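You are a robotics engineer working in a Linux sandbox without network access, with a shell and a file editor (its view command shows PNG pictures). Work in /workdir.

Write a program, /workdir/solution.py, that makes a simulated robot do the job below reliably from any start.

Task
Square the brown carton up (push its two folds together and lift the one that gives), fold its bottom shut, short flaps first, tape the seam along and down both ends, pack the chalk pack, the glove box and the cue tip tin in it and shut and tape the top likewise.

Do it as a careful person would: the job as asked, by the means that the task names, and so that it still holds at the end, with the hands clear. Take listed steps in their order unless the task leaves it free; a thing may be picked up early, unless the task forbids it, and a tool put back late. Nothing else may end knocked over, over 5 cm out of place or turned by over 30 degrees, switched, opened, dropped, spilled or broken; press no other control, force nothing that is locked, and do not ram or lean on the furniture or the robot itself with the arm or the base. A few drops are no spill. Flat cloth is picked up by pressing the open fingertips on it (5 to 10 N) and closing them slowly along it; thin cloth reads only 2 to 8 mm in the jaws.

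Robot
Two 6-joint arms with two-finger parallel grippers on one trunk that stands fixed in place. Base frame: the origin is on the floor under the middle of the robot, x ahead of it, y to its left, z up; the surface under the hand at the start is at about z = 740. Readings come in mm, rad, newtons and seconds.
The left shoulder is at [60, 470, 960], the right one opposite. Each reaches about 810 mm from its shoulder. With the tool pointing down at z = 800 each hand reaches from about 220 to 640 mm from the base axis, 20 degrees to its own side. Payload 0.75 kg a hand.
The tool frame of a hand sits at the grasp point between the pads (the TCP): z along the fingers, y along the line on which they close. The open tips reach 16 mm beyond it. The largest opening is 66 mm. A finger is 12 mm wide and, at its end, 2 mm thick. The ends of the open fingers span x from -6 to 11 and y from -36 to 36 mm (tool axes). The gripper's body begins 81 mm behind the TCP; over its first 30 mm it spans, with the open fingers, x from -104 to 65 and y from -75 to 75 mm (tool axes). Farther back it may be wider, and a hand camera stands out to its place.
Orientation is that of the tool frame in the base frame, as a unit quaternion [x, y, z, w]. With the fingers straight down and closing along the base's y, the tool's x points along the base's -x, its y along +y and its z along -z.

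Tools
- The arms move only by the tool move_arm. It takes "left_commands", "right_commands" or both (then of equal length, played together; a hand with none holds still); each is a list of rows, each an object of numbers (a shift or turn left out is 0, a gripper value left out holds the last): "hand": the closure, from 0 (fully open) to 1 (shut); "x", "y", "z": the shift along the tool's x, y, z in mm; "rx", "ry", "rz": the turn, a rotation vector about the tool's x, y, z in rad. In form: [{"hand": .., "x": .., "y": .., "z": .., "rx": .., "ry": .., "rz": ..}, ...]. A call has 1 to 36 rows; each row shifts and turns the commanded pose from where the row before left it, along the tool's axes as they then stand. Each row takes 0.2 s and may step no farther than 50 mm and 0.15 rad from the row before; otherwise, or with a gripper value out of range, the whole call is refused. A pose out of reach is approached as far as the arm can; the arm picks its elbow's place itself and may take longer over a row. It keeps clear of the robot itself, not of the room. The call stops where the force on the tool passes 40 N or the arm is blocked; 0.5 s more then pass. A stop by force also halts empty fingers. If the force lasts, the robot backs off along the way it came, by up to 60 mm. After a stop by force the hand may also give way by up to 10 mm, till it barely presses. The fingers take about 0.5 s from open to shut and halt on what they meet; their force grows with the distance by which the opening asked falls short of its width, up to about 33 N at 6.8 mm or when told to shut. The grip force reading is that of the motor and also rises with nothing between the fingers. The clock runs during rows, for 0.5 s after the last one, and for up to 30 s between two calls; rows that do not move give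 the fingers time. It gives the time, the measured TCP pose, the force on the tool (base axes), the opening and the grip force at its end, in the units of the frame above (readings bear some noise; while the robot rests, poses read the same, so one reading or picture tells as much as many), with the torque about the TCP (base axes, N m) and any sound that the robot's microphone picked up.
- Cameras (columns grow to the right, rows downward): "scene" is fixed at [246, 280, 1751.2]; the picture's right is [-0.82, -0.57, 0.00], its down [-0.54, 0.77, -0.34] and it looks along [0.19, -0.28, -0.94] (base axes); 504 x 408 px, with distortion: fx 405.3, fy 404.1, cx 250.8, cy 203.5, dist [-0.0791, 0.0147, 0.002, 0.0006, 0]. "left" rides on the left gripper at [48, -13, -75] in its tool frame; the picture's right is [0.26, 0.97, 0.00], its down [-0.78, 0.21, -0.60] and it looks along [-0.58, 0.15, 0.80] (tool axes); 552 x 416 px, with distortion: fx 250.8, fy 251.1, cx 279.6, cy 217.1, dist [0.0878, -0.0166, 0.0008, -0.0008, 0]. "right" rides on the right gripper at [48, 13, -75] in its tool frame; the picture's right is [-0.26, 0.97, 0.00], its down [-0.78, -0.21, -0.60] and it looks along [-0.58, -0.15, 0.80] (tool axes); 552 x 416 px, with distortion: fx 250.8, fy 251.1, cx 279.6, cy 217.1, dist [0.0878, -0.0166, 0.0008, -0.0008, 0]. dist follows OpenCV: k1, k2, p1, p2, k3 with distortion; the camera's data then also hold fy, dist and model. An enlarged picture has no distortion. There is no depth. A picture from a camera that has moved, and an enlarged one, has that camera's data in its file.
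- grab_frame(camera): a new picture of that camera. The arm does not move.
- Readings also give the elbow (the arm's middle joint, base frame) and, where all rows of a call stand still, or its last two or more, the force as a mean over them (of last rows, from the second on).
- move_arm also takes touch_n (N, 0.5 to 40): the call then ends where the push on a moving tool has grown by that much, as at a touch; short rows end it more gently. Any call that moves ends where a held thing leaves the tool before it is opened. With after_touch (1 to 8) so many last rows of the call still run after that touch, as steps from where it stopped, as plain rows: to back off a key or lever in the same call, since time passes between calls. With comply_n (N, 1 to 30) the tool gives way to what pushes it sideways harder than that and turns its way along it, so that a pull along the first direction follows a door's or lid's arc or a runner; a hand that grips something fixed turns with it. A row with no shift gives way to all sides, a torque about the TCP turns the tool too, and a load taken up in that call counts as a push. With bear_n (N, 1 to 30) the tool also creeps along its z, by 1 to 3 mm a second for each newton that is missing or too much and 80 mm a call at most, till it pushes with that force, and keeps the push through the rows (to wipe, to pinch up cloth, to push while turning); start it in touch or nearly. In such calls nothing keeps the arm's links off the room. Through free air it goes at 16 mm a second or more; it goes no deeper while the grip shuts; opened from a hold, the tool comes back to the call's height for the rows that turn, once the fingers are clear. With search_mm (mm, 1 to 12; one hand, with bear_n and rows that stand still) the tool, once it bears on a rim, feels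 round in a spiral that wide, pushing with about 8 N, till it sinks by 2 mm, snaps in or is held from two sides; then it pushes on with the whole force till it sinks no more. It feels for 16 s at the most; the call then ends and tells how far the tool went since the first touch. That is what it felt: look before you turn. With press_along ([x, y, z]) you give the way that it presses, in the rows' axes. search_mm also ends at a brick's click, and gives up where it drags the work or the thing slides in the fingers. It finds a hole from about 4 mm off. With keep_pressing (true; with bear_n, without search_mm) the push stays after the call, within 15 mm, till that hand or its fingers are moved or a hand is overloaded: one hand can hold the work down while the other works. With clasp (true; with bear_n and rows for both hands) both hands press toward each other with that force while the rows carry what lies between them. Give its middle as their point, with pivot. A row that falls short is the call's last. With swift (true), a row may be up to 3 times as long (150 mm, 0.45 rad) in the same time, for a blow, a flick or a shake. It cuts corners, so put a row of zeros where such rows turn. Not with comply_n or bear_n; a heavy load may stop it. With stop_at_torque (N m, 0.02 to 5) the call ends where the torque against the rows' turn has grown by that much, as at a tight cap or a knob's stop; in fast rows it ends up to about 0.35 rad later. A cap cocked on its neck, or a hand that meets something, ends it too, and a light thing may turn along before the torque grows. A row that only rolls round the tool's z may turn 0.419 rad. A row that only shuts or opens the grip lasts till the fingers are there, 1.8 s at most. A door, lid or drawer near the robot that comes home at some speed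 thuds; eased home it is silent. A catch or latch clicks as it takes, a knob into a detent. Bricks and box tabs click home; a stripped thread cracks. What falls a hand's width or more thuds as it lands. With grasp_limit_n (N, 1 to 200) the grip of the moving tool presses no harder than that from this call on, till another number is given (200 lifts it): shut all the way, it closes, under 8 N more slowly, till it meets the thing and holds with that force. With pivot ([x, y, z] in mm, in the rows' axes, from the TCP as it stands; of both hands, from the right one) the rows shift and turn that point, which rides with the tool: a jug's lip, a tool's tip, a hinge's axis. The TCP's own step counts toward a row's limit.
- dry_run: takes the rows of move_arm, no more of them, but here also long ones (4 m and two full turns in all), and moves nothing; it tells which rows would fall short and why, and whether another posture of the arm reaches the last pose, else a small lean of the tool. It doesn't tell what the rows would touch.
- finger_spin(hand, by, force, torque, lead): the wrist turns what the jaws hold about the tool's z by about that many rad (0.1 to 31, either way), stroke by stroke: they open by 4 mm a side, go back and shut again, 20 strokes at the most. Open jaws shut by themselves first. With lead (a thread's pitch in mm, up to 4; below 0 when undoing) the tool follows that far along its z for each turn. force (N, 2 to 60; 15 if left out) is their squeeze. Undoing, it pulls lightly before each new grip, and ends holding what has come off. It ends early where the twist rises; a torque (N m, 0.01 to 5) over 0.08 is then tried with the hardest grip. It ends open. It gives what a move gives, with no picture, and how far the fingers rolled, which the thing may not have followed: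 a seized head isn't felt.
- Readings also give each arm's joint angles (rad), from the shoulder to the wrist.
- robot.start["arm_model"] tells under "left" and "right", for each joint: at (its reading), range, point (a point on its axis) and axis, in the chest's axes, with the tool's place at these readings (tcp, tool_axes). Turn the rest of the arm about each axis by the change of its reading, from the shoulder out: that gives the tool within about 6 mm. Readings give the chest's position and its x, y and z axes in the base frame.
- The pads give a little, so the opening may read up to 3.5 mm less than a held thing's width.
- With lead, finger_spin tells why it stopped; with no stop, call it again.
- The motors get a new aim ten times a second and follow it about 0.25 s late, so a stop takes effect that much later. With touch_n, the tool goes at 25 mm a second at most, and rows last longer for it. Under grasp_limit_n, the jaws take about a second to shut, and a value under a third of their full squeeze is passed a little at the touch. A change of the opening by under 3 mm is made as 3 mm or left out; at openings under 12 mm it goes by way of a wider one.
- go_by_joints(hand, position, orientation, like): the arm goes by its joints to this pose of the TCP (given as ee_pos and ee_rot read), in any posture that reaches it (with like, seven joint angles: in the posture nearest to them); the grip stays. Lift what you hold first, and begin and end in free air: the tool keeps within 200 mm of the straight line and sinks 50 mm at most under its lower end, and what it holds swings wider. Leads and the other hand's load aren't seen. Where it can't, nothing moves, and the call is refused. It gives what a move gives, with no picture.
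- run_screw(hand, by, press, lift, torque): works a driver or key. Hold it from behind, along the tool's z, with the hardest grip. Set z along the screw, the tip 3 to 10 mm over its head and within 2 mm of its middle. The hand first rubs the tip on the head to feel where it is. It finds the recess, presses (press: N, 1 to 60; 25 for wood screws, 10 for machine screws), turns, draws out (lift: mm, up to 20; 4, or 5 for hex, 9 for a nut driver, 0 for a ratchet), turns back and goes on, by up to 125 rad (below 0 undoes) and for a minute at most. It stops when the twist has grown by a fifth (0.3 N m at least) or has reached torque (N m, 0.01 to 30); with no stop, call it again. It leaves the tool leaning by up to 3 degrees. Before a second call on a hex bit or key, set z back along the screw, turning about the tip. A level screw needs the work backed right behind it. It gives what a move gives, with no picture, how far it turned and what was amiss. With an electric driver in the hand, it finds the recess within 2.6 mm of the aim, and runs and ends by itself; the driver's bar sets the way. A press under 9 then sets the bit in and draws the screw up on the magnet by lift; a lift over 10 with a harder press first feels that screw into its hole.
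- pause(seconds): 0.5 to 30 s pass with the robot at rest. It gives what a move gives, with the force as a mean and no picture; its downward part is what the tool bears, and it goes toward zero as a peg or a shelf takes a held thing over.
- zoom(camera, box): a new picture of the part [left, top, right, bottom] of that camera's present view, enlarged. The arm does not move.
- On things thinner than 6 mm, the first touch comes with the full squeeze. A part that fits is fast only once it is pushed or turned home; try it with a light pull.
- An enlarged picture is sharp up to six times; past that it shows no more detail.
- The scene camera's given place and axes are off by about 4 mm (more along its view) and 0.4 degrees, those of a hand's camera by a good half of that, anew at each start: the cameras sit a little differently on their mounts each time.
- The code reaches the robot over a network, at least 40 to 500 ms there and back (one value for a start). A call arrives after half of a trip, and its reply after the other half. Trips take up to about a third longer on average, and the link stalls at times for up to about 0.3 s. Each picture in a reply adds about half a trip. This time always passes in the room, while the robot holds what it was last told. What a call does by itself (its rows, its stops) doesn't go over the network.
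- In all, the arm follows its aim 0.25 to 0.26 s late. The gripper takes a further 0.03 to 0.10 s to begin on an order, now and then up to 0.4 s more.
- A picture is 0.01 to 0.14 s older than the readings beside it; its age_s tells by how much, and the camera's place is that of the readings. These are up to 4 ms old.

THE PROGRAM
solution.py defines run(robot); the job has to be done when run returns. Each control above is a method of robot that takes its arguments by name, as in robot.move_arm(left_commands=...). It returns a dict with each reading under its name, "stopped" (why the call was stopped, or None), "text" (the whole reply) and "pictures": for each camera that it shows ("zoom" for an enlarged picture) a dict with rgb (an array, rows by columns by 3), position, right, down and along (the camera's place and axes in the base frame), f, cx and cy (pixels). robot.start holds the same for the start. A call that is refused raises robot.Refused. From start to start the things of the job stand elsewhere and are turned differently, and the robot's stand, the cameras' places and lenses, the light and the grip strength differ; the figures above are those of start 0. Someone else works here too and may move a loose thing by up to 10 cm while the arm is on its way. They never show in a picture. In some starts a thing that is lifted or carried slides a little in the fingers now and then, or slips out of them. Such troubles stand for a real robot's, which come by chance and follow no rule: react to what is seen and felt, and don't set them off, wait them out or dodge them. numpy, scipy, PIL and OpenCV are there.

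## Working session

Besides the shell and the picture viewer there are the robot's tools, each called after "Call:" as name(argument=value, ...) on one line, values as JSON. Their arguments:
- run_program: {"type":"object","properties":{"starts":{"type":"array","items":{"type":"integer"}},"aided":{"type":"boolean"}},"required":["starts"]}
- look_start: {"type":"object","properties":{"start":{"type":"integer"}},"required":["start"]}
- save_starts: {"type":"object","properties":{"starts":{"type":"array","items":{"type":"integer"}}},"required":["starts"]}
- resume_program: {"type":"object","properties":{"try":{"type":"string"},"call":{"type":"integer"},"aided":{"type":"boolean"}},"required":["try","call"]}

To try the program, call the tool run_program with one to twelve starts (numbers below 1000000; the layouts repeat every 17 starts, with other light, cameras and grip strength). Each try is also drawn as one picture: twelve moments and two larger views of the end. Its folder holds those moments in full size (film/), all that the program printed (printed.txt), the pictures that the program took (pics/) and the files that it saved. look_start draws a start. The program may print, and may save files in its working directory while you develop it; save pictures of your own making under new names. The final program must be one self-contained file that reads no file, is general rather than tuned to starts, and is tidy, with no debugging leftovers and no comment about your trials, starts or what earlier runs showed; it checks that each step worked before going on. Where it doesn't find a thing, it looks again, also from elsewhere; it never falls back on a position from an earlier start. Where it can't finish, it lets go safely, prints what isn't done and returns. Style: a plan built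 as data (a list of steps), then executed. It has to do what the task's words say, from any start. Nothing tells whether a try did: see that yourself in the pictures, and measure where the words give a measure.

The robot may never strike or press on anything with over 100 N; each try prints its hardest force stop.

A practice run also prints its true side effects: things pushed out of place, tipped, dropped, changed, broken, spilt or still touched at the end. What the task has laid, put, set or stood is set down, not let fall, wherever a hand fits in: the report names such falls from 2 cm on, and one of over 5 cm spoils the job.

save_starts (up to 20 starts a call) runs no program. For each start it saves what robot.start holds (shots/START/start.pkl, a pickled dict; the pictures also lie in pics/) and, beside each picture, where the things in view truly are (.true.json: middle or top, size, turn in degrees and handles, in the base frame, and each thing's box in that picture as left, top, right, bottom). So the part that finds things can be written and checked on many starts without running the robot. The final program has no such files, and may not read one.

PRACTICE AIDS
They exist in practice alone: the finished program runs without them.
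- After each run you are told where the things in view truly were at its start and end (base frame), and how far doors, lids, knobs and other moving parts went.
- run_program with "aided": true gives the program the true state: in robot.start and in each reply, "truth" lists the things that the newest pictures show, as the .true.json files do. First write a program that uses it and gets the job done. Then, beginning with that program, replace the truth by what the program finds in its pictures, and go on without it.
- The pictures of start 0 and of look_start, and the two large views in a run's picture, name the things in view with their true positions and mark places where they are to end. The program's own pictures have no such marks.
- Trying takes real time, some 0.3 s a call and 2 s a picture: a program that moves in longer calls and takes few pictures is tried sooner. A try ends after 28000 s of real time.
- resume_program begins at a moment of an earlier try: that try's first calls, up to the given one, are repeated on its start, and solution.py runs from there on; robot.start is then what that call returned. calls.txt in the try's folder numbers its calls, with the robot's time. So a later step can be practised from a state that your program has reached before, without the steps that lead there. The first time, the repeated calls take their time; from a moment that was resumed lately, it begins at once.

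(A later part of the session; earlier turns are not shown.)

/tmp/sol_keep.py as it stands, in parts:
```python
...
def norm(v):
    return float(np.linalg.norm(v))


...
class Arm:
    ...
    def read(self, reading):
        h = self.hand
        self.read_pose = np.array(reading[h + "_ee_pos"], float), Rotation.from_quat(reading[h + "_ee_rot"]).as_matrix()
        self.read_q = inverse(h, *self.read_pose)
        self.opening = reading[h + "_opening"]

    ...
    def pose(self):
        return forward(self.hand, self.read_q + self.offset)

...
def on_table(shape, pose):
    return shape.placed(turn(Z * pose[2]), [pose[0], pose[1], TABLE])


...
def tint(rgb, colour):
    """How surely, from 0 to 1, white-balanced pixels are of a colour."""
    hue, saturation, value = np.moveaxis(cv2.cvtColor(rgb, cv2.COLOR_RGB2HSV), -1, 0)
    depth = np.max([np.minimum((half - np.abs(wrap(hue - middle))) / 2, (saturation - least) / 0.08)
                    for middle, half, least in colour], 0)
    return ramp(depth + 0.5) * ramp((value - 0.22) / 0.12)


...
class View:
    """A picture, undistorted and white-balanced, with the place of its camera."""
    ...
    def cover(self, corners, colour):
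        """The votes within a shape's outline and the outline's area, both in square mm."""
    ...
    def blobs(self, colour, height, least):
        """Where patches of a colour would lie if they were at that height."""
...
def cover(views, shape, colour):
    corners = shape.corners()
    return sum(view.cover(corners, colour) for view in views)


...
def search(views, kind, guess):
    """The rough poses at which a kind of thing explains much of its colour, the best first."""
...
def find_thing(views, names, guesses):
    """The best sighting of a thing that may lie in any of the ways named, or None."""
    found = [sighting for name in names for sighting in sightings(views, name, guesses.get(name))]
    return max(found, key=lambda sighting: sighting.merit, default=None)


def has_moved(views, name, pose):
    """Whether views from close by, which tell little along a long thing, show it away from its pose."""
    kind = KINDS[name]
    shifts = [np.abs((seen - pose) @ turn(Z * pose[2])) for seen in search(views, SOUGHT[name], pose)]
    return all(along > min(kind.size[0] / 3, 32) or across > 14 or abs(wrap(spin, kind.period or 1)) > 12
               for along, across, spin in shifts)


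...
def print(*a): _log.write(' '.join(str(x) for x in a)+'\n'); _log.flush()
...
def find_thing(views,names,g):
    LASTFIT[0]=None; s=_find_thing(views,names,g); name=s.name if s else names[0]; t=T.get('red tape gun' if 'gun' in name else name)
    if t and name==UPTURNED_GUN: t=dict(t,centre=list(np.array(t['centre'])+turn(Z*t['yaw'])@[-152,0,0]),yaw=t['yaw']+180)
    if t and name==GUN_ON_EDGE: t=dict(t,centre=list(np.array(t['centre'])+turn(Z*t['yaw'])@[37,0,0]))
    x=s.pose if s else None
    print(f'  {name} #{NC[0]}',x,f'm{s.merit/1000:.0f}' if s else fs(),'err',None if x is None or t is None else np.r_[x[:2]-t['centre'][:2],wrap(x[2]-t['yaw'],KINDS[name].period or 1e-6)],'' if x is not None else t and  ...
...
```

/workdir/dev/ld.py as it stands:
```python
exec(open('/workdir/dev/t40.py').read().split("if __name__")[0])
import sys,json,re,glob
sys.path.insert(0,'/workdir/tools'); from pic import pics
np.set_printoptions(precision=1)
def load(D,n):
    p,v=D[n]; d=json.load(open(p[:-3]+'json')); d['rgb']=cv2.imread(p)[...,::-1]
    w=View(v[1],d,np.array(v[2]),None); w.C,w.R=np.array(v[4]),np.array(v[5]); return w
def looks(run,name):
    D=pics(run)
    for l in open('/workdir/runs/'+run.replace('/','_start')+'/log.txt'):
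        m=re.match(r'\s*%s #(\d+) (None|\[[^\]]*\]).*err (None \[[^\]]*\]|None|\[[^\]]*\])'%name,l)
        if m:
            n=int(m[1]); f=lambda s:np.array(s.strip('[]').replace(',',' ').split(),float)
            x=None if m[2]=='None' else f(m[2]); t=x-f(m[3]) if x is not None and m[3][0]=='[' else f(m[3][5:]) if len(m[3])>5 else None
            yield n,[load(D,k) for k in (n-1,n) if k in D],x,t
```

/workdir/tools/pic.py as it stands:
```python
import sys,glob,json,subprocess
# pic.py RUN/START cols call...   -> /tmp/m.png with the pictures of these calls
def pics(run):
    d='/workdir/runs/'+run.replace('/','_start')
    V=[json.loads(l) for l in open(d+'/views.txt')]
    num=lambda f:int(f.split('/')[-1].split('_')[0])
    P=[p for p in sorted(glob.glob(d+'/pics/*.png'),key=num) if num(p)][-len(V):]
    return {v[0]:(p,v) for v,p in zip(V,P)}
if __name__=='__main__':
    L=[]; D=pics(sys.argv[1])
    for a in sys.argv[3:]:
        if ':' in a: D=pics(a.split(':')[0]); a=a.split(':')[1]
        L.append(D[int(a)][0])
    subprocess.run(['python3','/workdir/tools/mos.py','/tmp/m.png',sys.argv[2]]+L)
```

```bash
cd /workdir && cat src/p5_items.py src/p8_pack.py; python3 tools/pic.py 089/36 3 306 307 309 310 333 334
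```

```text
# ---------------------------------------------------------------- loose things

ITEMS = (TIN, GLOVE, CHALK)
PACKING_POSE = np.array([400.0, -20, 0])
PACKING_TILT = 28
FLOOR = 2 * BOARD

Grasp = namedtuple("Grasp", "aim way tilt along rise")


def closure_for(opening):
    return max(0.0, 1 - opening / 66)


def body_of(name, pose):
    """A plain box round a loose thing."""
    size = KINDS[name].size
    return on_table(Boxes.of(drum((0, 0, 12), 25.5, 24, 4) if name == TIN else block((0, 0, size[2] / 2), size)), pose)


def grasp_on(name, pose, way, tilt, along, rise=0):
    """A grasp across a thing, the fingertips leaning along it in the direction `way`, the camera below."""
    ahead, size = heading(way), KINDS[name].size
    p = np.array([pose[0], pose[1], TABLE + max(size[2] - 6, 23) + rise]) + ahead * along
    return Grasp(Aim(p, frame(leaning(ahead, tilt), -ahead), grip=closure_for(size[1] + 16)), way, tilt, along, rise)


def backed(aim, distance):
    return aim.but(-aim.R[:, 2] * distance)


def neighbours(job, name):
    return [body_of(other, job.things[other]) for other in ITEMS if other != name and other not in job.packed]


def gap_to(shapes, name, pose):
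    """How far a thing lying there would keep from the shapes."""
    corners = body_of(name, pose).corners().reshape(-1, 3)
    outline = np.vstack([(corners + np.roll(corners, k, 0)) / 2 for k in (0, 2, 4)])
    return min((shape.distance(outline) for shape in shapes), default=np.inf)


def grasp_room(job, name, aim, carton):
    """How freely the left hand gets to a grasp and away: the least of joint margin and clearance."""
    arm = job.arms["left"]
    ease = arm.ease([backed(aim, 100), aim, aim.but(Z * 40), backed(aim.but(Z * 40), 70)])
    if ease < 0:
        return ease
    points = aim.p + HAND_POINTS @ aim.R.T
    sweep = np.vstack([points, points + Z * 40] + [points - aim.R[:, 2] * d for d in (15, 50, 100)])
    return min([ease, room_left(sweep[4:], TABLE, max(630, aim.p[0] + 50)), carton.distance(sweep) - 6]
               + [other.distance(sweep) for other in neighbours(job, name)])


def ways_along(name, pose):
    return range(0, 360, 15) if name == TIN else (pose[2], pose[2] + 180)


def packing_grasp(job, name, pose, carton, room=3):
    """The grasp by which a thing lying there can go straight into the carton, or None."""
    grasps = [grasp_on(name, pose, way, PACKING_TILT, 0 if name == TIN else 16) for way in ways_along(name, pose)]
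    rooms = [min(grasp_room(job, name, g.aim, carton), 12) - abs(wrap(g.way + 50)) / 100 for g in grasps]
    return grasps[int(np.argmax(rooms))] if max(rooms) > room else None


def shifting_grasp(job, name, pose, carton):
    """The plainest grasp that reaches a thing, or None."""
    reach = -(KINDS[name].size[0] / 2 - 26)
    grasps = [grasp_on(name, pose, way, tilt, along, rise) for way in ways_along(name, pose)
              for tilt in (0, 10, 20, 30, 40, 50) for along in {0, reach} for rise in (0, 7)]
    grasps.sort(key=lambda g: abs(g.tilt - 20) / 2 - g.along / 2 + abs(wrap(g.way + 40)) / 20 + 3 * g.rise)
    for least in (5, 1):
        for grasp in grasps:
            if grasp_room(job, name, grasp.aim, carton) > least:
                return grasp
    return None


def holds(job, hand, width):
    return width - 7 < job.arms[hand].opening < width + 4


def sighted(job, name, hand, target):
    """Corrects a thing's pose, where it can, by a look from a hand that hovers near it; False if it is no longer there."""
    pose, views = job.things[name], job.views(target, 60 + KINDS[name].size[0] / 2, [hand])
    seen = find_thing(views, [name], job.things)
    if seen is None:
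        return not has_moved(views, name, pose)
    if norm(seen.pose[:2] - pose[:2]) > 15 or abs(wrap(seen.pose[2] - pose[2], KINDS[name].period or 1)) > 8:
        return False
    job.things[name] = seen.pose
    return True


def close_in(job, name, grasp):
    """Nears a grasp in stages, with a look at each; gives it as corrected, or None if the thing is no longer there."""
    job.travel(left=backed(grasp.aim, 100))
    yaw = job.things[name][2]
    if not sighted(job, name, "left", grasp.aim.p):
        return None
    pose = job.things[name]
    grasp = grasp_on(name, pose, grasp.way + wrap(pose[2] - yaw, 180), *grasp[2:])
    job.move(20, 1, left=backed(grasp.aim, 45))
    if has_moved(job.views(grasp.aim.p, 150, ["left"]), name, pose):
        return None
    job.move((15, 8), 1, left=[backed(grasp.aim, 30), grasp.aim])
    return grasp


def pick_up(job, name, choose):
    """Takes a thing with the left hand; gives the grasp, or None if there is none."""
    arm, width = job.arms["left"], KINDS[name].size[1]
    for _ in range(5):
        grasp = choose(job, name, job.things[name], job.carton.shape())
        if grasp is None:
            return None
        grasp = close_in(job, name, grasp)
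        if grasp:
            job.grip("left", 1, grasp_limit_n=25)
        if grasp and holds(job, "left", width):
            arm.weight = 0.6
            arm.carried = (body_of(name, job.things[name]).corners().reshape(-1, 3) - grasp.aim.p) @ grasp.aim.R
            job.held["left"], job.grasp = name, grasp
            lifted = grasp.aim.but(Z * 40, grip=1)
            job.move((10, 20), left=[lifted, backed(lifted, 70)])
            if holds(job, "left", width):
                return grasp
        release(job, "left", 66)
        job.withdraw()
        job.locate([name])
    raise Setback(f"the {name} could not be taken")


def release(job, hand, opening):
    arm = job.arms[hand]
    job.held.pop(hand, None)
    arm.weight, arm.carried = 0.0, np.zeros((0, 3))
    job.grip(hand, closure_for(opening))


def in_the_way(job, name, pose):
    """Whether a thing lies where the carton is to be squared, turned and packed."""
    corners = body_of(name, pose).corners().reshape(-1, 3)
    near_fold = job.carton.stance == LYING and any(abs(a) < 110 and b < 175 for a, b in map(job.carton.local, corners))
    return near_fold or ((corners[:, 0] < 600) & (corners[:, 1] < 165)).any()


def open_carton():
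    return Carton(UPRIGHT, PACKING_POSE, flaps=(-35, 0, -35, 0)).shape()


def lies_ready(job, name, pose, room=3):
    return not in_the_way(job, name, pose) and packing_grasp(job, name, pose, open_carton(), room) is not None


def free_spot(job, name, grasp):
    """The nearest handy place for a thing held so, and the aim that sets it down there."""
    carton = job.carton.shape()
    spots = [np.array([x, y, way], float) for x in range(340, 531, 30) for y in range(220, 431, 30) for way in (-60, -30, 0, -90)]
    spots.sort(key=lambda s: norm(s[:2] - job.things[name][:2]) + abs(wrap(s[2] - grasp.way)))
    for gap, room in ((45, 10), (25, 8), (25, 4)):
        for spot in spots:
            if gap_to(neighbours(job, name) + [carton], name, spot) > gap and lies_ready(job, name, spot, room):
                aim = grasp_on(name, spot, spot[2], *grasp[2:]).aim.but(grip=1)
                if grasp_room(job, name, aim, carton) > 3:
                    return spot, aim
    raise Setback(f"there is no room to put the {name} aside")


def set_down(job):
    """Sets what the left hand holds down at a handy place."""
    name = job.held.get("left")
    if name is None:
        return
    if not holds(job, "left", KINDS[name].size[1]):
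        return release(job, "left", 66)
    spot, aim = free_spot(job, name, job.grasp)
    job.travel(left=backed(aim.but(Z * 40), 70))
    job.move((20, 10, 4), 1, left=[aim.but(Z * 40), aim.but(Z * 10), aim.but(-Z * 3)])
    release(job, "left", KINDS[name].size[1] + 16)
    job.things[name] = spot
    job.move((10, 25), left=[backed(aim.but(grip=None), 35), backed(aim.but(grip=None), 100)])


def drawing_path(job, hand, start, end, force, shapes):
    """The shut fingertips' way down onto a thing's top and along the table with it, or None."""
    def tips(t, up, tilt, roll, press=0.0):
        p = start + (end - start) * t
        outwards = unit((p - shoulder(hand)) * [1, 1, 0])
        return Aim(p + Z * up, frame(leaning(outwards, tilt * (1 - 0.6 * t)), outwards) @ turn(Z * roll),
                   (unit(end - start) * 0.5 * (t > 0) - Z) * press, 1, np.array([-6, 0, 16.0]))

    def merit(path):
        sweep = np.vstack([aim.tcp + HAND_POINTS[6:] @ aim.R.T for aim in path])
        return min([job.arms[hand].ease(path), 8] + [shape.distance(sweep) for shape in shapes])

    paths = [[backed(tips(0, 50, tilt, roll), 90), tips(0, 30, tilt, roll), tips(0, 0, tilt, roll)]
             + [tips(t, 0, tilt, roll, force) for t in (0, 0.1, 0.5, 1)] + [tips(1, 80, tilt, roll)]
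             for tilt in range(20, 53, 4) for roll in (16, -16)]
    path = max(paths, key=merit)
    return path if merit(path) > 0 else None


def draw(job, hand, name, path):
    """Runs a drawing path, unless the thing is no longer there."""
    hover, over, *rest = path
    job.travel(**{hand: hover})
    job.move(20, 1, **{hand: over})
    moved = has_moved(job.views(over.p, 60 + KINDS[name].size[0] / 2, [hand]), name, job.things[name])
    job.move((8, 8, 8, 8, 8, 15), **{hand: hover if moved else rest})


def shift_thing(job, name):
    """Brings a thing to a handy place or, if it lies too far off to be grasped, nearer; False if it is out of reach."""
    if pick_up(job, name, shifting_grasp):
        set_down(job)
        return True
    pose, size = job.things[name], np.array(KINDS[name].size, float)
    middle, axes, inner = np.array([pose[0], pose[1], TABLE + size[2]]), turn(Z * pose[2]), (size / 2 - 18) * [1, 1, 0]
    homewards = (shoulder("left") - middle) * [1, 1, 0]
    start = middle + axes @ np.clip(homewards @ axes, -inner, inner)
    path = drawing_path(job, "left", start, start + unit(homewards) * 90, 5, neighbours(job, name) + [job.carton.shape()])
    if path:
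        draw(job, "left", name, path)
    return bool(path)


def make_ready(job, names):
    """Moves things until each of those named lies out of the way and handy to be packed."""
    loose = [name for name in ITEMS if name not in job.packed]
    for _ in range(9):
        job.locate(loose)
        awkward = [name for name in names if not lies_ready(job, name, job.things[name])]
        if not awkward:
            return
        awkward.sort(key=lambda name: (shifting_grasp(job, name, job.things[name], job.carton.shape()) is None,
                                       norm(job.things[name][:2] - shoulder("left")[:2])))
        if not any(shift_thing(job, name) for name in awkward):
            raise Setback("out of reach: " + ", ".join(awkward))
    raise Setback("the things do not come to lie handy")


# ---------------------------------------------------------------- packing

def stowing(c, grasp, along, rise, roll=0):
    """The aim that holds a thing across the carton, that far along it and that high over its floor."""
    left = c.axes[1]
    return Aim(c.point(along, -36, grasp.aim.p[2] + FLOOR + rise + 25 * sin(roll)),
               turn(-left * roll) @ frame(leaning(-left, grasp.tilt), left))


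def backstop(c, gap, push=0.0):
    """The shut right fingers at the near wall, which keep the carton from sliding."""
    ahead = c.axes[0]
    return Aim(c.point(-LENGTH / 2 - BOARD - gap, -19, c.crease - 16), frame(leaning(ahead, 45), -ahead), ahead * push, 1,
               np.array([-6, 0, 16.0]))


def seen_inside(job, names):
    """Which of the things show on the carton's floor from above."""
    c, found = job.carton, set()
    for along, across in ((-15, 60), (-60, 30), (30, 60)):
        job.travel(left=gaze("left", c.point(along, across, c.crease + 190), c.point(0, 0, TABLE)))
        view = job.view("left")
        for name in names:
            kind = KINDS[name]
            spots = view.blobs(kind.colour, TABLE + FLOOR + kind.size[2], 0.25 * kind.size[1] ** 2)
            if any((np.abs(c.local(p)) < [LENGTH / 2 - 8, WIDTH / 2 - 8]).all() for p in spots):
                found.add(name)
        if found == set(names):
            break
    return found


def pack(job, name, entry, place, roll):
    """Lowers a thing in at one spot along the carton, slides it to its place, nudging others aside, and sets it down."""
    swing(job, PACKING_POSE, 25)
    job.carton = facing(job.carton, X)
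    if name in job.offered and seen_inside(job, [name]):
        job.packed.append(name)
        return
    make_ready(job, [name])
    grasp = pick_up(job, name, packing_grasp)
    if grasp is None:
        raise Setback(f"the {name} cannot be grasped where it lies")
    job.offered.add(name)
    c = job.approach_carton(lambda c: {"left": stowing(c, grasp, 0, 190)})
    if place < entry:
        job.travel(right=backed(backstop(c, 20), 50))
        job.move((20, 6), right=[backstop(c, 20), backstop(c, 1)])
    if not holds(job, "left", KINDS[name].size[1]):
        raise Setback(f"the {name} has slipped out of the hand")
    try:
        job.move((20, 10, 8), left=[stowing(c, grasp, 0, 65), stowing(c, grasp, entry, 40, roll), stowing(c, grasp, entry, 5, roll)])
        if job.arms["left"].error()[2] > 14:
            raise Setback(f"the {name} does not get down to the floor")
        if place < entry:
            job.move(5, left=stowing(c, grasp, place, 5).but(push=-c.axes[0] * 2), right=backstop(c, 1, 1.5))
        job.move(3, 1, left=stowing(c, grasp, place, -3, roll))
        release(job, "left", KINDS[name].size[1] + 8)
    finally:
        job.move((8, 12, 25), left=[stowing(c, grasp, place, 40, roll), stowing(c, grasp, 0, 70), stowing(c, grasp, 0, 190)])
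    if place < entry:
        job.move(20, right=[backstop(c, 20), backed(backstop(c, 20), 50)])
    missing = set(job.packed + [name]) - seen_inside(job, job.packed + [name])
    if missing:
        raise Setback("not to be seen in the carton: " + ", ".join(missing))
    job.packed.append(name)
```

View /tmp/m.png

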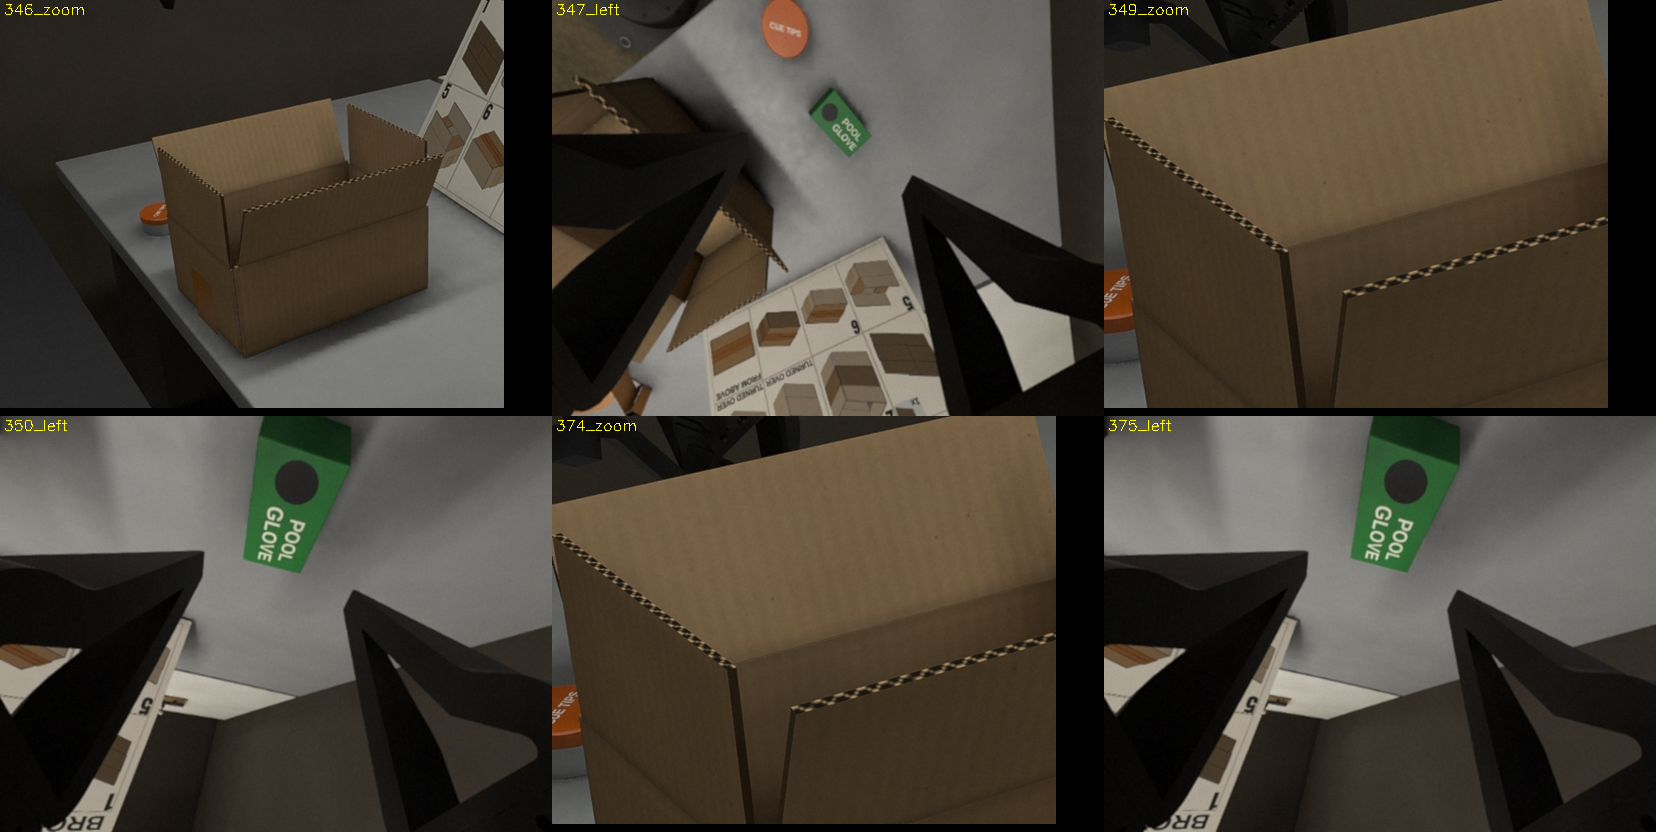

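```bash
cd /workdir && cat src/p2_see.py
```

```text
# ---------------------------------------------------------------- shapes

class Boxes:
    """A shape made of boxes: their centres, their axes (as rows) and their half sizes."""

    CORNERS = np.array([[i, j, k] for i in (-1, 1) for j in (-1, 1) for k in (-1, 1)], float)

    def __init__(self, centres, axes, halves):
        self.centres, self.axes, self.halves = (np.asarray(v, float) for v in (centres, axes, halves))

    @classmethod
    def of(cls, parts):
        return cls(*zip(*parts))

    def placed(self, R, origin):
        return Boxes(self.centres @ R.T + origin, self.axes @ R.T, self.halves)

    def corners(self):
        return self.centres[:, None] + (self.CORNERS * self.halves[:, None]) @ self.axes

    def distance(self, points):
        local = np.abs(np.einsum("bij,nbj->nbi", self.axes, points[:, None] - self.centres)) - self.halves
        return float((np.linalg.norm(np.maximum(local, 0), axis=2) + np.minimum(local.max(2), 0)).min())

    def without(self, box):
        return Boxes(*(np.delete(v, box, 0) for v in (self.centres, self.axes, self.halves)))

    def hit_by(self, origin, rays, reach=np.inf):
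        start = np.einsum("bij,bj->bi", self.axes, origin - self.centres)
        step = (rays @ self.axes.reshape(-1, 3).T).reshape(len(rays), len(start), 3) + 1e-12
        a, b = (-self.halves - start) / step, (self.halves - start) / step
        return (np.minimum(np.maximum(a, b).min(2), reach) > np.maximum(np.minimum(a, b).max(2), 0)).any(1)

    def marks(self, spacing):
        """Points along the edges, as the box, the axis of the edge and the place in the box."""
        found = []
        for b, half in enumerate(self.halves):
            for k in np.nonzero(half > 3.5)[0]:
                n = max(2, int(2 * half[k] / spacing))
                for t in ((np.arange(n) + 0.5) / n * 2 - 1) * (half[k] - 2):
                    for s1, s2 in ((1, 1), (1, -1), (-1, 1), (-1, -1)):
                        place = half.copy()
                        place[k], place[k - 1], place[k - 2] = t, s1 * half[k - 1], s2 * half[k - 2]
                        found.append((b, k, place))
        return [np.array(v) for v in zip(*found)]

    def points(self, box, place):
        return self.centres[box] + np.einsum("ni,nij->nj", place, self.axes[box])


def block(centre, size):
    return [(centre, np.eye(3), np.array(size) / 2)]


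def drum(centre, radius, height, n=8):
    half = [radius, radius * np.tan(np.pi / 2 / n), height / 2]
    return [(centre, about_z(np.pi * k / n), half) for k in range(n)]


LENGTH, WIDTH, BOARD, FLAP = 220.0, 150.0, 3.5, 76.0
LONG_CREASE, SHORT_CREASE = 50.75, 46.5


def tube(skew, lower=(0, 0, 0, 0), upper=(0, 0, 0, 0)):
    """The carton round its middle, its length along x; flaps count from -y, +x, +y, -x, inward positive."""
    a, b = X * LENGTH / 2, heading(180 - skew) * WIDTH / 2
    parts = []
    for i, (middle, along) in enumerate(((-b, a), (a, b), (b, -a), (-a, -b))):
        d = unit(along)
        out = cross(d, Z)
        middle = middle + out * BOARD / 2
        crease, half_flap = (SHORT_CREASE, 72.0) if i % 2 else (LONG_CREASE, 107.2)
        parts.append((middle, [d, out, Z], [norm(along) + 0.4, BOARD / 2, crease]))
        for end, angle in ((-Z, lower[i]), (Z, upper[i])):
            u = end * cos(angle) - out * sin(angle)
            parts.append((middle + end * crease + u * FLAP / 2, [d, cross(u, d), u], [half_flap, BOARD / 2, FLAP / 2]))
    return Boxes.of(parts)


LYING, INVERTED, UPRIGHT = "lying", "inverted", "upright"
MIDDLE = {INVERTED: 126.25, UPRIGHT: 52.5}


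@dataclass
class Carton:
    """The carton's stance, pose, skew and upper flaps.

    Lying, the pose is that of the wall it lies on, with the open ends along the heading;
    else it is that of its middle, with the seam along the heading.
    """
    stance: str
    pose: np.ndarray
    skew: float = 90.0
    flaps: tuple = (0, 0, 0, 0)
    taped: bool = False

    @property
    def axes(self):
        return heading(self.pose[2]), heading(self.pose[2] + 90)

    @property
    def crease(self):
        return TABLE + MIDDLE[self.stance] + LONG_CREASE

    def point(self, along, across, z):
        ahead, left = self.axes
        return np.array([self.pose[0], self.pose[1], z]) + ahead * along + left * across

    def local(self, point):
        return np.array([(point - self.point(0, 0, 0)) @ axis for axis in self.axes])

    def numbers(self):
        return np.array([*self.pose, self.skew, *self.flaps], float)

    def given(self, numbers):
        return replace(self, pose=np.array(numbers[:3]), skew=numbers[3], flaps=tuple(numbers[4:]))

    def shape(self):
        if self.stance == LYING:
            middle = Z * BOARD + (Z * sin(self.skew) - Y * cos(self.skew)) * WIDTH / 2
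            return on_table(tube(self.skew).placed(np.column_stack([Y, Z, X]), middle), self.pose)
        lower = (90 if self.stance == UPRIGHT else 0,) * 4
        return on_table(tube(self.skew, lower, self.flaps).placed(np.eye(3), Z * MIDDLE[self.stance]), self.pose)


GUN_MIDDLE = 28.5
HANDLE = np.array([-76.0, -17, GUN_MIDDLE])
UPTURNED_SAG = 9.0
ROLL_MIDDLE, ROLL_RADIUS = np.array([36, 9, GUN_MIDDLE]), 53.5
TAPE_ROLL = drum(ROLL_MIDDLE, ROLL_RADIUS, 48)


def gun_handle(length):
    """So much of the rounded handle as lies next to the roll."""
    middle = (-24 - length / 2, -17, GUN_MIDDLE)
    return block(middle, (length, 24, 24)) + block(middle, (length - 2, 18, 30))


def upturned(parts):
    """Parts of the gun turned over about the line on which the fingers close on its handle, which then sinks."""
    return Boxes.of(parts).placed(np.eye(3), -HANDLE).placed(turn(Y * 184.5), HANDLE - Z * UPTURNED_SAG)


def on_edge(parts):
    """Parts of the gun standing on its roll and the handle's tail, the roll over the origin."""
    return Boxes.of(parts).placed(np.eye(3), -ROLL_MIDDLE).placed(turn(-Y * 20.6) @ turn(-X * 90), Z * ROLL_RADIUS)


# Each colour is one or more ranges: middle hue, half their width and least saturation.
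CARD = ((30.5, 7.5, 0.32),)
RED = ((2, 9, 0.3),)
WARM = ((15, 27, 0.25),)
ORANGE = ((17.5, 5.5, 0.38), (21, 6, 0.79))
GREEN = ((130, 30, 0.28),)
BLUE = ((218, 22, 0.28),)

Kind = namedtuple("Kind", "colour shape size period")
CHALK, GLOVE, TIN = "chalk pack", "glove box", "cue tip tin"
GUN, UPTURNED_GUN, GUN_ON_EDGE = "tape gun", "upturned tape gun", "tape gun on edge"
KINDS = {
    CHALK: Kind(BLUE, Boxes.of(block((0, 0, 13), (96, 49, 26))), (96, 49, 26), 180),
    GLOVE: Kind(GREEN, Boxes.of(block((0, 0, 16), (80, 44, 32))), (80, 44, 32), 180),
    TIN: Kind(ORANGE, Boxes.of(drum((0, 0, 20), 25.3, 8, 6)), (51, 51, 24), 0),
    GUN: Kind(WARM, Boxes.of(TAPE_ROLL + gun_handle(129)), (307, 125, 58), 360),
    UPTURNED_GUN: Kind(WARM, upturned(TAPE_ROLL + gun_handle(129)), (307, 125, 58), 360),
    GUN_ON_EDGE: Kind(WARM, on_edge(TAPE_ROLL + gun_handle(129)), (280, 58, 160), 360),
}
# The tape roll's colour is too like the card's to search by, so the gun is sought by what shows of its red hub and handle.
SOUGHT = {
    **KINDS,
    GUN: Kind(RED, Boxes.of(drum((36, 9, 50), 38, 6) + gun_handle(129)), (240, 76, 58), 360),
    UPTURNED_GUN: Kind(RED, upturned(block((-101, -17, GUN_MIDDLE), (102, 23, 24)) + block((36, 33, 5), (46, 22, 4))), (240, 60, 58), 360),
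    GUN_ON_EDGE: Kind(RED, on_edge(gun_handle(129)), (129, 60, 50), 360),
}


def on_table(shape, pose):
    return shape.placed(turn(Z * pose[2]), [pose[0], pose[1], TABLE])


# ---------------------------------------------------------------- seeing

def ramp(v):
    return np.clip(v, 0, 1)


def tint(rgb, colour):
    """How surely, from 0 to 1, white-balanced pixels are of a colour."""
    hue, saturation, value = np.moveaxis(cv2.cvtColor(rgb, cv2.COLOR_RGB2HSV), -1, 0)
    depth = np.max([np.minimum((half - np.abs(wrap(hue - middle))) / 2, (saturation - least) / 0.08)
                    for middle, half, least in colour], 0)
    return ramp(depth + 0.5) * ramp((value - 0.22) / 0.12)


def table_grey(rgb):
    rgb = rgb[::2, ::2].reshape(-1, 3) + 2.0
    grey = (np.ptp(np.log(rgb), axis=1) < 0.16) & (rgb.mean(1) > 65)
    return np.median(rgb[grey], 0) if grey.sum() > 1500 else None


Match = namedtuple("Match", "box place ray normal pixel")


class View:
    """A picture, undistorted and white-balanced, with the place of its camera."""

    def __init__(self, camera, picture, white, joints):
        self.camera, self.joints = camera, joints
        self.f, self.centre = picture["f"], np.array([picture["cx"], picture["cy"]])
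        rgb = np.ascontiguousarray(picture["rgb"])
        if picture.get("dist") is not None:
            given, wanted = (np.array([[self.f, 0, self.centre[0]], [0, fy, self.centre[1]], [0, 0, 1]])
                             for fy in (picture.get("fy", self.f), self.f))
            rgb = cv2.undistort(rgb, given, np.array(picture["dist"], float), None, wanted)
        self.rgb = (cv2.GaussianBlur(rgb.astype(np.float32), (0, 0), 0.5) + 2) / np.float32(white)
        self.size = np.array(rgb.shape[1::-1])
        u, _, v = np.linalg.svd(np.column_stack([picture["right"], picture["down"], picture["along"]]))
        self.given = self.C, self.R = np.array(picture["position"], float), u @ v
        self.dusk = 0.38
        self.votes = {}

    def lit(self, rgb):
        """Pixels darker than `dusk` may be the robot, so they say nothing about what is behind."""
        return ramp((rgb.mean(-1) - self.dusk) / 0.12)

    def corrected(self, trim):
        """The camera's true place, from six numbers for its mount and six for its arm's joints."""
        C, R = self.given
        if self.joints is None:
            return C + trim[:3], turn(trim[3:6]) @ R
        p0, R0 = forward(self.camera, self.joints)
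        p1, R1 = forward(self.camera, self.joints + np.radians(trim[6:]))
        return p1 + R1 @ (R0.T @ (C - p0) + trim[:3]), R1 @ turn(trim[3:6]) @ R0.T @ R

    def pixels(self, rays):
        return np.clip(self.centre + self.f * rays[..., :2] / np.maximum(rays[..., 2:], 1e-3), -8000, 8000)

    def project(self, points):
        return self.pixels((points - self.C) @ self.R)

    def sample(self, pixels):
        return cv2.remap(self.rgb, pixels.astype(np.float32), None, cv2.INTER_LINEAR, borderValue=(0.01,) * 3)

    def vote(self, colour):
        """Per pixel: for the colour (1), against it (-1) or silent (0)."""
        if colour not in self.votes:
            own = cv2.morphologyEx(tint(self.rgb, colour), cv2.MORPH_CLOSE, np.ones((3, 3)))
            self.votes[colour] = own - (1 - own) * self.lit(self.rgb)
        return self.votes[colour]

    def cover(self, corners, colour):
        """The votes within a shape's outline and the outline's area, both in square mm."""
        rays = (corners - self.C) @ self.R
        pixels = self.pixels(rays)
        low = np.clip(pixels.min((0, 1)), 0, self.size).astype(int)
        high = np.clip(pixels.max((0, 1)) + 2, 0, self.size).astype(int)
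        if (high <= low).any():
            return np.zeros(2)
        mask = np.zeros((high - low)[::-1], np.uint8)
        for box in np.round((pixels - low) * 8).astype(np.int32):
            cv2.fillConvexPoly(mask, cv2.convexHull(box), 1, shift=3)
        area = cv2.countNonZero(mask) * (max(rays[..., 2].mean(), 50) / self.f) ** 2
        return area * np.array([cv2.mean(self.vote(colour)[low[1]:high[1], low[0]:high[0]], mask)[0], 1])

    def blobs(self, colour, height, least):
        """Where patches of a colour would lie if they were at that height."""
        _, _, stats, middles = cv2.connectedComponentsWithStats((self.vote(colour) > 0.5).astype(np.uint8))
        for area, middle in zip(stats[1:, 4], middles[1:]):
            ray = self.R @ np.append((middle - self.centre) / self.f, 1)
            depth = (height - self.C[2]) / min(ray[2], -1e-3)
            if area > 12 and area * (depth / self.f) ** 2 > least:
                yield self.C + ray * depth

    def contrast(self, points, directions):
        """How plainly, from 0 to 1, the picture shows an edge of the given direction at each point."""
        pixels = self.project(points)
        along = self.project(points + directions) - pixels
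        along /= np.linalg.norm(along, axis=1)[:, None] + 1e-9
        across = along[:, ::-1] * [-1, 1]
        rows = [np.log(0.06 + self.sample(pixels[:, None] + along[:, None] * s + across[:, None] * np.arange(-3, 4)[:, None]))
                for s in (-3, 0, 3)]
        steps = np.array([row[:, 2:] - row[:, :-2] for row in rows])
        steady = np.linalg.norm(steps.mean(0), axis=2) - 1.5 * np.linalg.norm(steps.std(0), axis=2)
        return ramp(steady.max(1) / 0.1)

    def match(self, shape, marks, colour, reach, camera):
        """Finds the picture's colour edges within so many pixels of the shape's outline."""
        (box, axis, place), (C, R) = marks, camera
        ray = shape.points(box, place) - C
        ray /= np.linalg.norm(ray, axis=1)[:, None]
        normal = np.cross(ray, shape.axes[box, axis])
        slant, pixels = np.linalg.norm(normal, axis=1), self.pixels(ray @ R)
        k = np.nonzero((slant > 0.3) & (pixels > 4).all(1) & (pixels < self.size - 5).all(1))[0]
        ray, normal = ray[k], normal[k] / slant[k, None]
        ahead, behind = (shape.hit_by(C, ray + s / self.f * normal) for s in (0.15, -0.15))
        normal[ahead] *= -1
        k, ray, normal = (v[ahead != behind] for v in (k, ray, normal))
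        bold = shape.hit_by(C, ray - 4 / self.f * normal) & ~shape.hit_by(C, ray + 5 / self.f * normal)
        k, ray, normal = k[bold], ray[bold] @ R, normal[bold] @ R
        pixel = ray[:, 2] ** 1.5 / self.f
        if not len(k):
            return Match(box[k], place[k], ray, normal, pixel)
        t = np.arange(-reach - 4, reach + 4.1, 0.5)
        rgb = self.sample(self.pixels(ray[:, None] + normal[:, None] * (t * pixel[:, None])[..., None]))
        own = tint(rgb, colour)
        inside, outside = (np.cumsum(np.pad(v, ((0, 0), (1, 0))), 1) for v in (own, (1 - own) * self.lit(rgb)))
        j = np.arange(8, len(t) - 8)
        clear = (inside[:, j - 1] - inside[:, j - 8]) * (outside[:, j + 9] - outside[:, j + 2]) / 49
        best = (clear * (1 - 0.25 * (t[j] / reach) ** 2)).argmax(1)
        rows = np.arange(len(k))
        across = (rgb - rgb.mean(2, keepdims=True))[rows[:, None], j[best][:, None] + np.arange(-7, 8)]
        fall = np.einsum("nij,nj->ni", across[:, :-1] - across[:, 1:], across[:, :4].mean(1) - across[:, -4:].mean(1))
        fall = np.maximum(fall, 0) ** 2 + 1e-12
        shift = t[j[best]] + fall @ np.arange(-3.25, 3.5, 0.5) / fall.sum(1)
        ray = ray + normal * (shift * pixel)[:, None]
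        good = clear[rows, best] > 0.55
        return Match(box[k][good], place[k][good], ray[good], normal[good], pixel[good])


def misfit(camera, shape, match):
    """How many pixels the shape's outline lies outside the matched edges."""
    ray = (shape.points(match.box, match.place) - camera[0]) @ camera[1]
    return ((ray / np.linalg.norm(ray, axis=1)[:, None] - match.ray) * match.normal).sum(1) / match.pixel


def least_squares(residuals, x, prior, spread, scale, rounds):
    """Robust Gauss-Newton with a Gaussian prior; gives the estimate and its standard deviations."""
    stiffness = np.diag((2 * scale / np.asarray(spread, float)) ** 2)
    for _ in range(rounds):
        r = residuals(x)
        J = np.column_stack([(residuals(x + 1e-3 * e) - r) / 1e-3 for e in np.eye(len(x))])
        w = 1 / (1 + (r / scale) ** 2)
        H = J.T @ (J * w[:, None]) + stiffness
        x = x - np.linalg.solve(H, J.T @ (w * r) + stiffness @ (x - prior))
    return x, 2 * scale * np.sqrt(np.diag(np.linalg.inv(H)))


def cover(views, shape, colour):
    corners = shape.corners()
    return sum(view.cover(corners, colour) for view in views)


def climb(views, build, colour, x, steps, halvings):
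    """Pattern search for the parameters whose outlines hold most of the colour and least else."""
    x, steps = np.array(x, float), np.array(steps, float)
    best = cover(views, build(x), colour)[0]
    for _ in range(halvings):
        for _ in range(12):
            before = best
            for move in np.diag(steps)[steps > 0]:
                for trial in (x + move, x - move):
                    score = cover(views, build(trial), colour)[0]
                    if score > best + 1:
                        x, best = trial, score
                        break
            if best == before:
                break
        steps /= 2
    return x, best


Fit = namedtuple("Fit", "x doubt edges share matches")


def refine(views, build, colour, x, spread, reaches=(8, 4, 3), spacing=9, nudge=0.25):
    """Fits the parameters to the colour edges; counts the edges that agree and their share of those found.

    Each camera may turn a little as well, since none is placed exactly.
    """
    n, build = len(x), lru_cache(2)(build)
    prior = x = np.concatenate([x, np.zeros(2 * len(views))])
    spread = np.concatenate([spread, np.full(2 * len(views), nudge)])
    marks = build(tuple(x[:n])).marks(spacing)

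    def cameras(trial):
        return [(view.C, view.R @ turn([*angles, 0])) for view, angles in zip(views, trial[n:].reshape(-1, 2))]

    def residuals(trial):
        shape = build(tuple(trial[:n]))
        return np.concatenate([misfit(camera, shape, match) for camera, match in zip(cameras(trial), matches)])

    for reach in reaches:
        matches = [view.match(build(tuple(x[:n])), marks, colour, reach, camera) for view, camera in zip(views, cameras(x))]
        x, doubt = least_squares(residuals, x, prior, spread, reach / 5, 3)
    agree = np.abs(residuals(x)) < 1.5
    return Fit(x[:n], doubt[:n], int(agree.sum()), agree.sum() / max(1, len(agree)), matches)


def search(views, kind, guess):
    """The rough poses at which a kind of thing explains much of its colour, the best first."""
    anchor = kind.shape.centres[0] * [1, 1, 0]
    shape = kind.shape.placed(np.eye(3), -anchor)

    def build(x):
        return on_table(shape, x)

    seeds = []
    for view in views:
        for p in view.blobs(kind.colour, TABLE + 0.8 * kind.size[2], 0.15 * kind.size[1] ** 2):
            if 200 < p[0] < 800 and abs(p[1]) < 800 and all(norm(p - s) > 30 for s in seeds):
                seeds.append(p)
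    starts = [(p[0], p[1], yaw) for p in seeds for yaw in range(0, max(kind.period, 1), 60)]
    starts += [] if guess is None else [guess + turn(Z * guess[2]) @ anchor]
    steps = np.array([kind.size[1] / 4, kind.size[1] / 4, 16 * bool(kind.period)])
    peaks, poses = sorted((climb(views, build, kind.colour, s, steps, 3) for s in starts), key=lambda peak: -peak[1]), []
    for x, score in peaks:
        if not poses or score > 0.5 * peaks[0][1] and len(poses) < 2 and abs(wrap(x[2] - poses[0][2], kind.period or 1)) > 120:
            x, _ = climb(views, build, kind.colour, x, steps / 4, 3)
            poses.append(x - turn(Z * x[2]) @ anchor)
    return poses


Sighting = namedtuple("Sighting", "merit name pose")


def sightings(views, name, guess):
    """The poses (x, y, yaw) at which a loose thing's outline fits the views."""
    kind, sought = KINDS[name], SOUGHT[name]
    for x in search(views, sought, guess):
        fit = refine(views, lambda x: on_table(kind.shape, x), kind.colour, x, (10, 10, 10 if kind.period else 0.01), spacing=4)
        seen = max(view.cover(on_table(sought.shape, fit.x).corners(), sought.colour)[0] for view in views)
        whole = len({box for match in fit.matches for box in match.box}) / len(kind.shape.centres)
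        if fit.edges >= 15 and fit.share >= 0.6 and fit.doubt.max() <= 4 and seen >= 0.3 * sought.size[1] ** 2 and whole >= 0.5:
            yield Sighting(fit.edges * seen, name, np.array([fit.x[0], fit.x[1], wrap(fit.x[2], kind.period or 360)]))


def find_thing(views, names, guesses):
    """The best sighting of a thing that may lie in any of the ways named, or None."""
    found = [sighting for name in names for sighting in sightings(views, name, guesses.get(name))]
    return max(found, key=lambda sighting: sighting.merit, default=None)


def has_moved(views, name, pose):
    """Whether views from close by, which tell little along a long thing, show it away from its pose."""
    kind = KINDS[name]
    shifts = [np.abs((seen - pose) @ turn(Z * pose[2])) for seen in search(views, SOUGHT[name], pose)]
    return all(along > min(kind.size[0] / 3, 32) or across > 14 or abs(wrap(spin, kind.period or 1)) > 12
               for along, across, spin in shifts)


FLAP_ANGLES = np.arange(-60, 121, 3)
FLAP_RIM = np.array([(a, 1, 0) for a in np.linspace(-0.85, 0.85, 10)]
                    + [(a, b, 0) for a in (-1, 1) for b in np.linspace(-0.4, 0.8, 6)])


def flap_evidence(views, carton, i):
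    """For each angle, how well the views show the free edges of an upper flap standing so."""
    box, points, directions = 3 * i + 2, [], []
    for angle in FLAP_ANGLES:
        shape = replace(carton, flaps=(angle,) * 4).shape()
        axes = shape.axes[box][[0, 2, 1]]
        points.append(shape.centres[box] + FLAP_RIM * shape.halves[box][[0, 2, 1]] @ axes)
        directions.append(axes[(FLAP_RIM[:, 1] < 1).astype(int)])
    points, directions, rest = np.vstack(points), np.vstack(directions), carton.shape().without(box)
    votes = sum((view.contrast(points, directions) - 0.3) * ~rest.hit_by(view.C, points - view.C, 0.995) for view in views)
    return votes.reshape(len(FLAP_ANGLES), -1).sum(1)


def with_flaps_seen(views, carton):
    """The carton with each upper flap at the angle that the views support best."""
    for i in (0, 2) * 2 if min(carton.flaps[0::2]) > 35 else (0, 2, 1, 3) * 2:
        merit = flap_evidence(views, carton, i) - np.minimum(np.abs(FLAP_ANGLES - carton.flaps[i]) / 12, 3)
        carton = replace(carton, flaps=carton.flaps[:i] + (FLAP_ANGLES[merit.argmax()],) + carton.flaps[i + 1:])
    return carton


def find_carton(views, expected):
    """The carton near where and how it is expected, or None."""
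    def build(x):
        return expected.given(x).shape()

    standing = expected.stance != LYING
    skew = 0 if standing or expected.skew < 10 else 8
    x, _ = climb(views, build, CARD, expected.numbers(), (20, 20, 8, skew, 0, 0, 0, 0), 5)
    spread = (10, 10, 5, 3 if standing else 0.05 + skew) + (0.01 if expected.taped else 4,) * 4
    fit = refine(views, build, CARD, x, spread)
    if standing and not expected.taped:
        x = with_flaps_seen(views, expected.given(np.r_[fit.x[:4], x[4:]])).numbers()
        fit = refine(views, build, CARD, x, spread[:4] + (1.5,) * 4)
    if fit.edges < 50 or fit.share < 0.7 or fit.doubt[:3].max() > 4.5:
        return None
    return expected.given(fit.x)


def edges_of(view, shape):
    """Matches a shape in a view whose camera is only roughly placed; None if it does not fit well."""
    def build(x):
        return shape.placed(np.eye(3), np.array(x[:3]) - view.C).placed(turn(x[3:]), view.C)

    fit = refine([view], build, CARD, np.zeros(6), (20, 20, 20, 6, 6, 6), (30, 16, 8, 4, 3))
    return fit.matches[0] if fit.edges >= 50 and fit.share > 0.85 else None


def fit_trims(views, matches, carton):
    """Finds the cameras' mounts, the joints' offsets and the flat carton's pose that explain all edges."""
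    arm = [2, 2, 3, 0.25, 0.25, 0.25, 3, 3, 3, 3, 3, 3]
    spread = [50, 50, 10] + [5, 5, 7, 0.5, 0.5, 0.5] + arm + arm
    parts = {"scene": slice(3, 9), "left": slice(9, 21), "right": slice(21, 33)}
    x = prior = np.concatenate([carton.pose, np.zeros(30)])
    flat = replace(carton, pose=ZERO).shape().placed(np.eye(3), -Z * TABLE)

    def residuals(trial):
        shape = on_table(flat, trial)
        return np.concatenate([misfit(v.corrected(trial[parts[v.camera]]), shape, m) for v, m in zip(views, matches)])

    for scale, rounds in ((4, 3), (2, 1), (0.6, 3)):
        x, _ = least_squares(residuals, x, prior, spread, scale, rounds)
    return x[:3], {camera: x[part] for camera, part in parts.items()}, np.median(np.abs(residuals(x)))
```

```bash
cd /workdir && cat > /tmp/t.py <<'E'
__name__='x'
exec(open('/workdir/dev/ld.py').read())
D=pics('089/36')
for n in (310,318,326,334):
    V=[load(D,n-1),load(D,n)]; pose=np.array([458.6,222,11.9]); k=KINDS[GLOVE]
    print(n,search(V,k,pose),search(V[1:],k,pose),[cover([v],on_table(k.shape,pose),k.colour) for v in V],has_moved(V,GLOVE,pose))
E
python3 /tmp/t.py
```

```text
310 [array([386.4, 189.8,  69. ])] [array([457.2, 222. ,  11.9])] [array([-4059.3,  4264.2]), array([2627.1, 4868.4])] True
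318 [array([387. , 192.7,  69. ])] [array([456.5, 222. ,  11.9])] [array([-4058.4,  4264.2]), array([2605.5, 4865.1])] True
326 [array([385.2, 189.4,  70. ])] [array([457.9, 222.7,  11.9])] [array([-4060.9,  4264.2]), array([2621.6, 4870.1])] True
334 [array([457.2, 222. ,  11.9])] [array([458.6, 222.7,  11.9])] [array([-4058.9,  4264.2]), array([2651.4, 4873.3])] False
```

```bash
cd /workdir && nproc && cat > dev/t60.py <<'E'
__name__='x'
exec(open('/workdir/dev/ld.py').read())
import multiprocessing as mp, os
_search=search; _vote=View.vote
def search2(views,kind,guess):
    views=[v for v in views if any(True for p in v.blobs(kind.colour, TABLE + 0.8 * kind.size[2], 0.15 * kind.size[1] ** 2))]
    return _search(views,kind,guess) if views else []
def vote2(self,colour):
    if colour not in self.votes:
        own = cv2.morphologyEx(tint(self.rgb, colour), cv2.MORPH_CLOSE, np.ones((3, 3)))
        self.votes[colour] = own - (1 - own) * self.lit(self.rgb)*(1-tint(self.rgb,CARD)*(colour!=RED))
    return self.votes[colour]
def one(a):
    run,name=a; out=[]; cv2.setNumThreads(1)
    for n,V,x,t in looks(run,name):
        if t is None: continue
        if x is None: t=np.r_[t[:2],np.nan]
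        r=[]
        for mode in range(3):
            globals()['search']=search2 if mode else _search; View.vote=vote2 if mode==2 else _vote
            for v in V: v.votes={}
            s=find_thing(V,[name],{}); r.append(np.nan if s is None else norm(s.pose[:2]-t[:2]))
        out.append((run,name,n,np.array(r)))
    return out
runs=[d.split('/')[-1].replace('_start','/') for d in sorted(glob.glob('/workdir/runs/08[79]_start*'))]
import types; sys.modules['x']=types.ModuleType('x'); sys.modules['x'].one=one
with mp.Pool(os.cpu_count()) as p: R=sum(p.map(one,list(product(runs,ITEMS+(GUN,)))),[])
A=np.array([r[3] for r in R]); print(len(A),np.isnan(A).sum(0),(A>9).sum(0),np.nanmean(A,0))
for r in R:
    if not (r[3]<9).all(): print(*r)
E
time timeout 560 python3 dev/t60.py
```

```text
2
445 [18  6  6] [28 28 28] [12.9 12.6 12.6]
087/21 glove box 312 [nan  4.  4.]
087/21 glove box 320 [nan 4.2 4.2]
087/21 glove box 328 [nan 4.2 4.2]
087/21 glove box 336 [nan 4.3 4.3]
087/21 glove box 344 [nan 4.2 4.2]
087/21 glove box 359 [nan 4.2 4.2]
087/21 glove box 367 [nan nan nan]
087/21 glove box 375 [nan nan nan]
087/21 glove box 383 [nan nan nan]
087/21 glove box 391 [nan nan nan]
087/21 glove box 407 [nan nan nan]
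087/21 glove box 415 [nan 3.7 3.7]
087/21 glove box 423 [nan nan nan]
087/21 glove box 431 [nan  4.  4.]
087/21 glove box 439 [nan 4.1 4.1]
087/24 cue tip tin 85 [9.2 9.2 9.2]
087/24 cue tip tin 101 [9.2 9.2 9.2]
087/24 glove box 85 [10. 10. 10.]
087/24 glove box 88 [10.5 10.5 10.5]
087/24 glove box 311 [9.9 9.9 9.9]
087/24 glove box 322 [9.6 9.6 9.6]
087/25 tape gun 241 [226.3 226.3 226.3]
087/25 tape gun 244 [226.4 226.4 226.4]
087/25 tape gun 247 [226.4 226.4 226.4]
087/25 tape gun 250 [226.1 226.1 226.1]
087/25 tape gun 253 [226.4 226.4 226.4]
087/25 tape gun 256 [226.6 226.6 226.6]
087/25 tape gun 259 [226.4 226.4 226.4]
087/25 tape gun 262 [226.4 226.4 226.4]
087/25 tape gun 265 [226.6 226.6 226.6]
087/25 tape gun 268 [226.5 226.5 226.5]
087/25 tape gun 271 [226.4 226.4 226.4]
087/25 tape gun 274 [226.9 226.9 226.9]
087/25 tape gun 277 [226.6 226.6 226.6]
087/25 tape gun 280 [226.4 226.4 226.4]
087/25 tape gun 283 [226.6 226.6 226.6]
087/25 tape gun 286 [226.9 226.9 226.9]
089/36 glove box 310 [nan  2.  2.]
089/36 glove box 318 [nan 1.6 1.6]
089/36 glove box 326 [nan 1.7 1.7]
089/40 glove box 83 [9.3 9.3 9.3]
089/40 glove box 99 [9.5 9.5 9.5]
089/40 glove box 115 [9.4 9.4 9.4]
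089/40 chalk pack 115 [10.1 10.1 10.1]
089/41 glove box 88 [9.4 9.4 9.4]
089/43 tape gun 207 [71.4 71.4 71.4]
real	1m23.301s
user	2m20.714s
sys	0m1.227s
```

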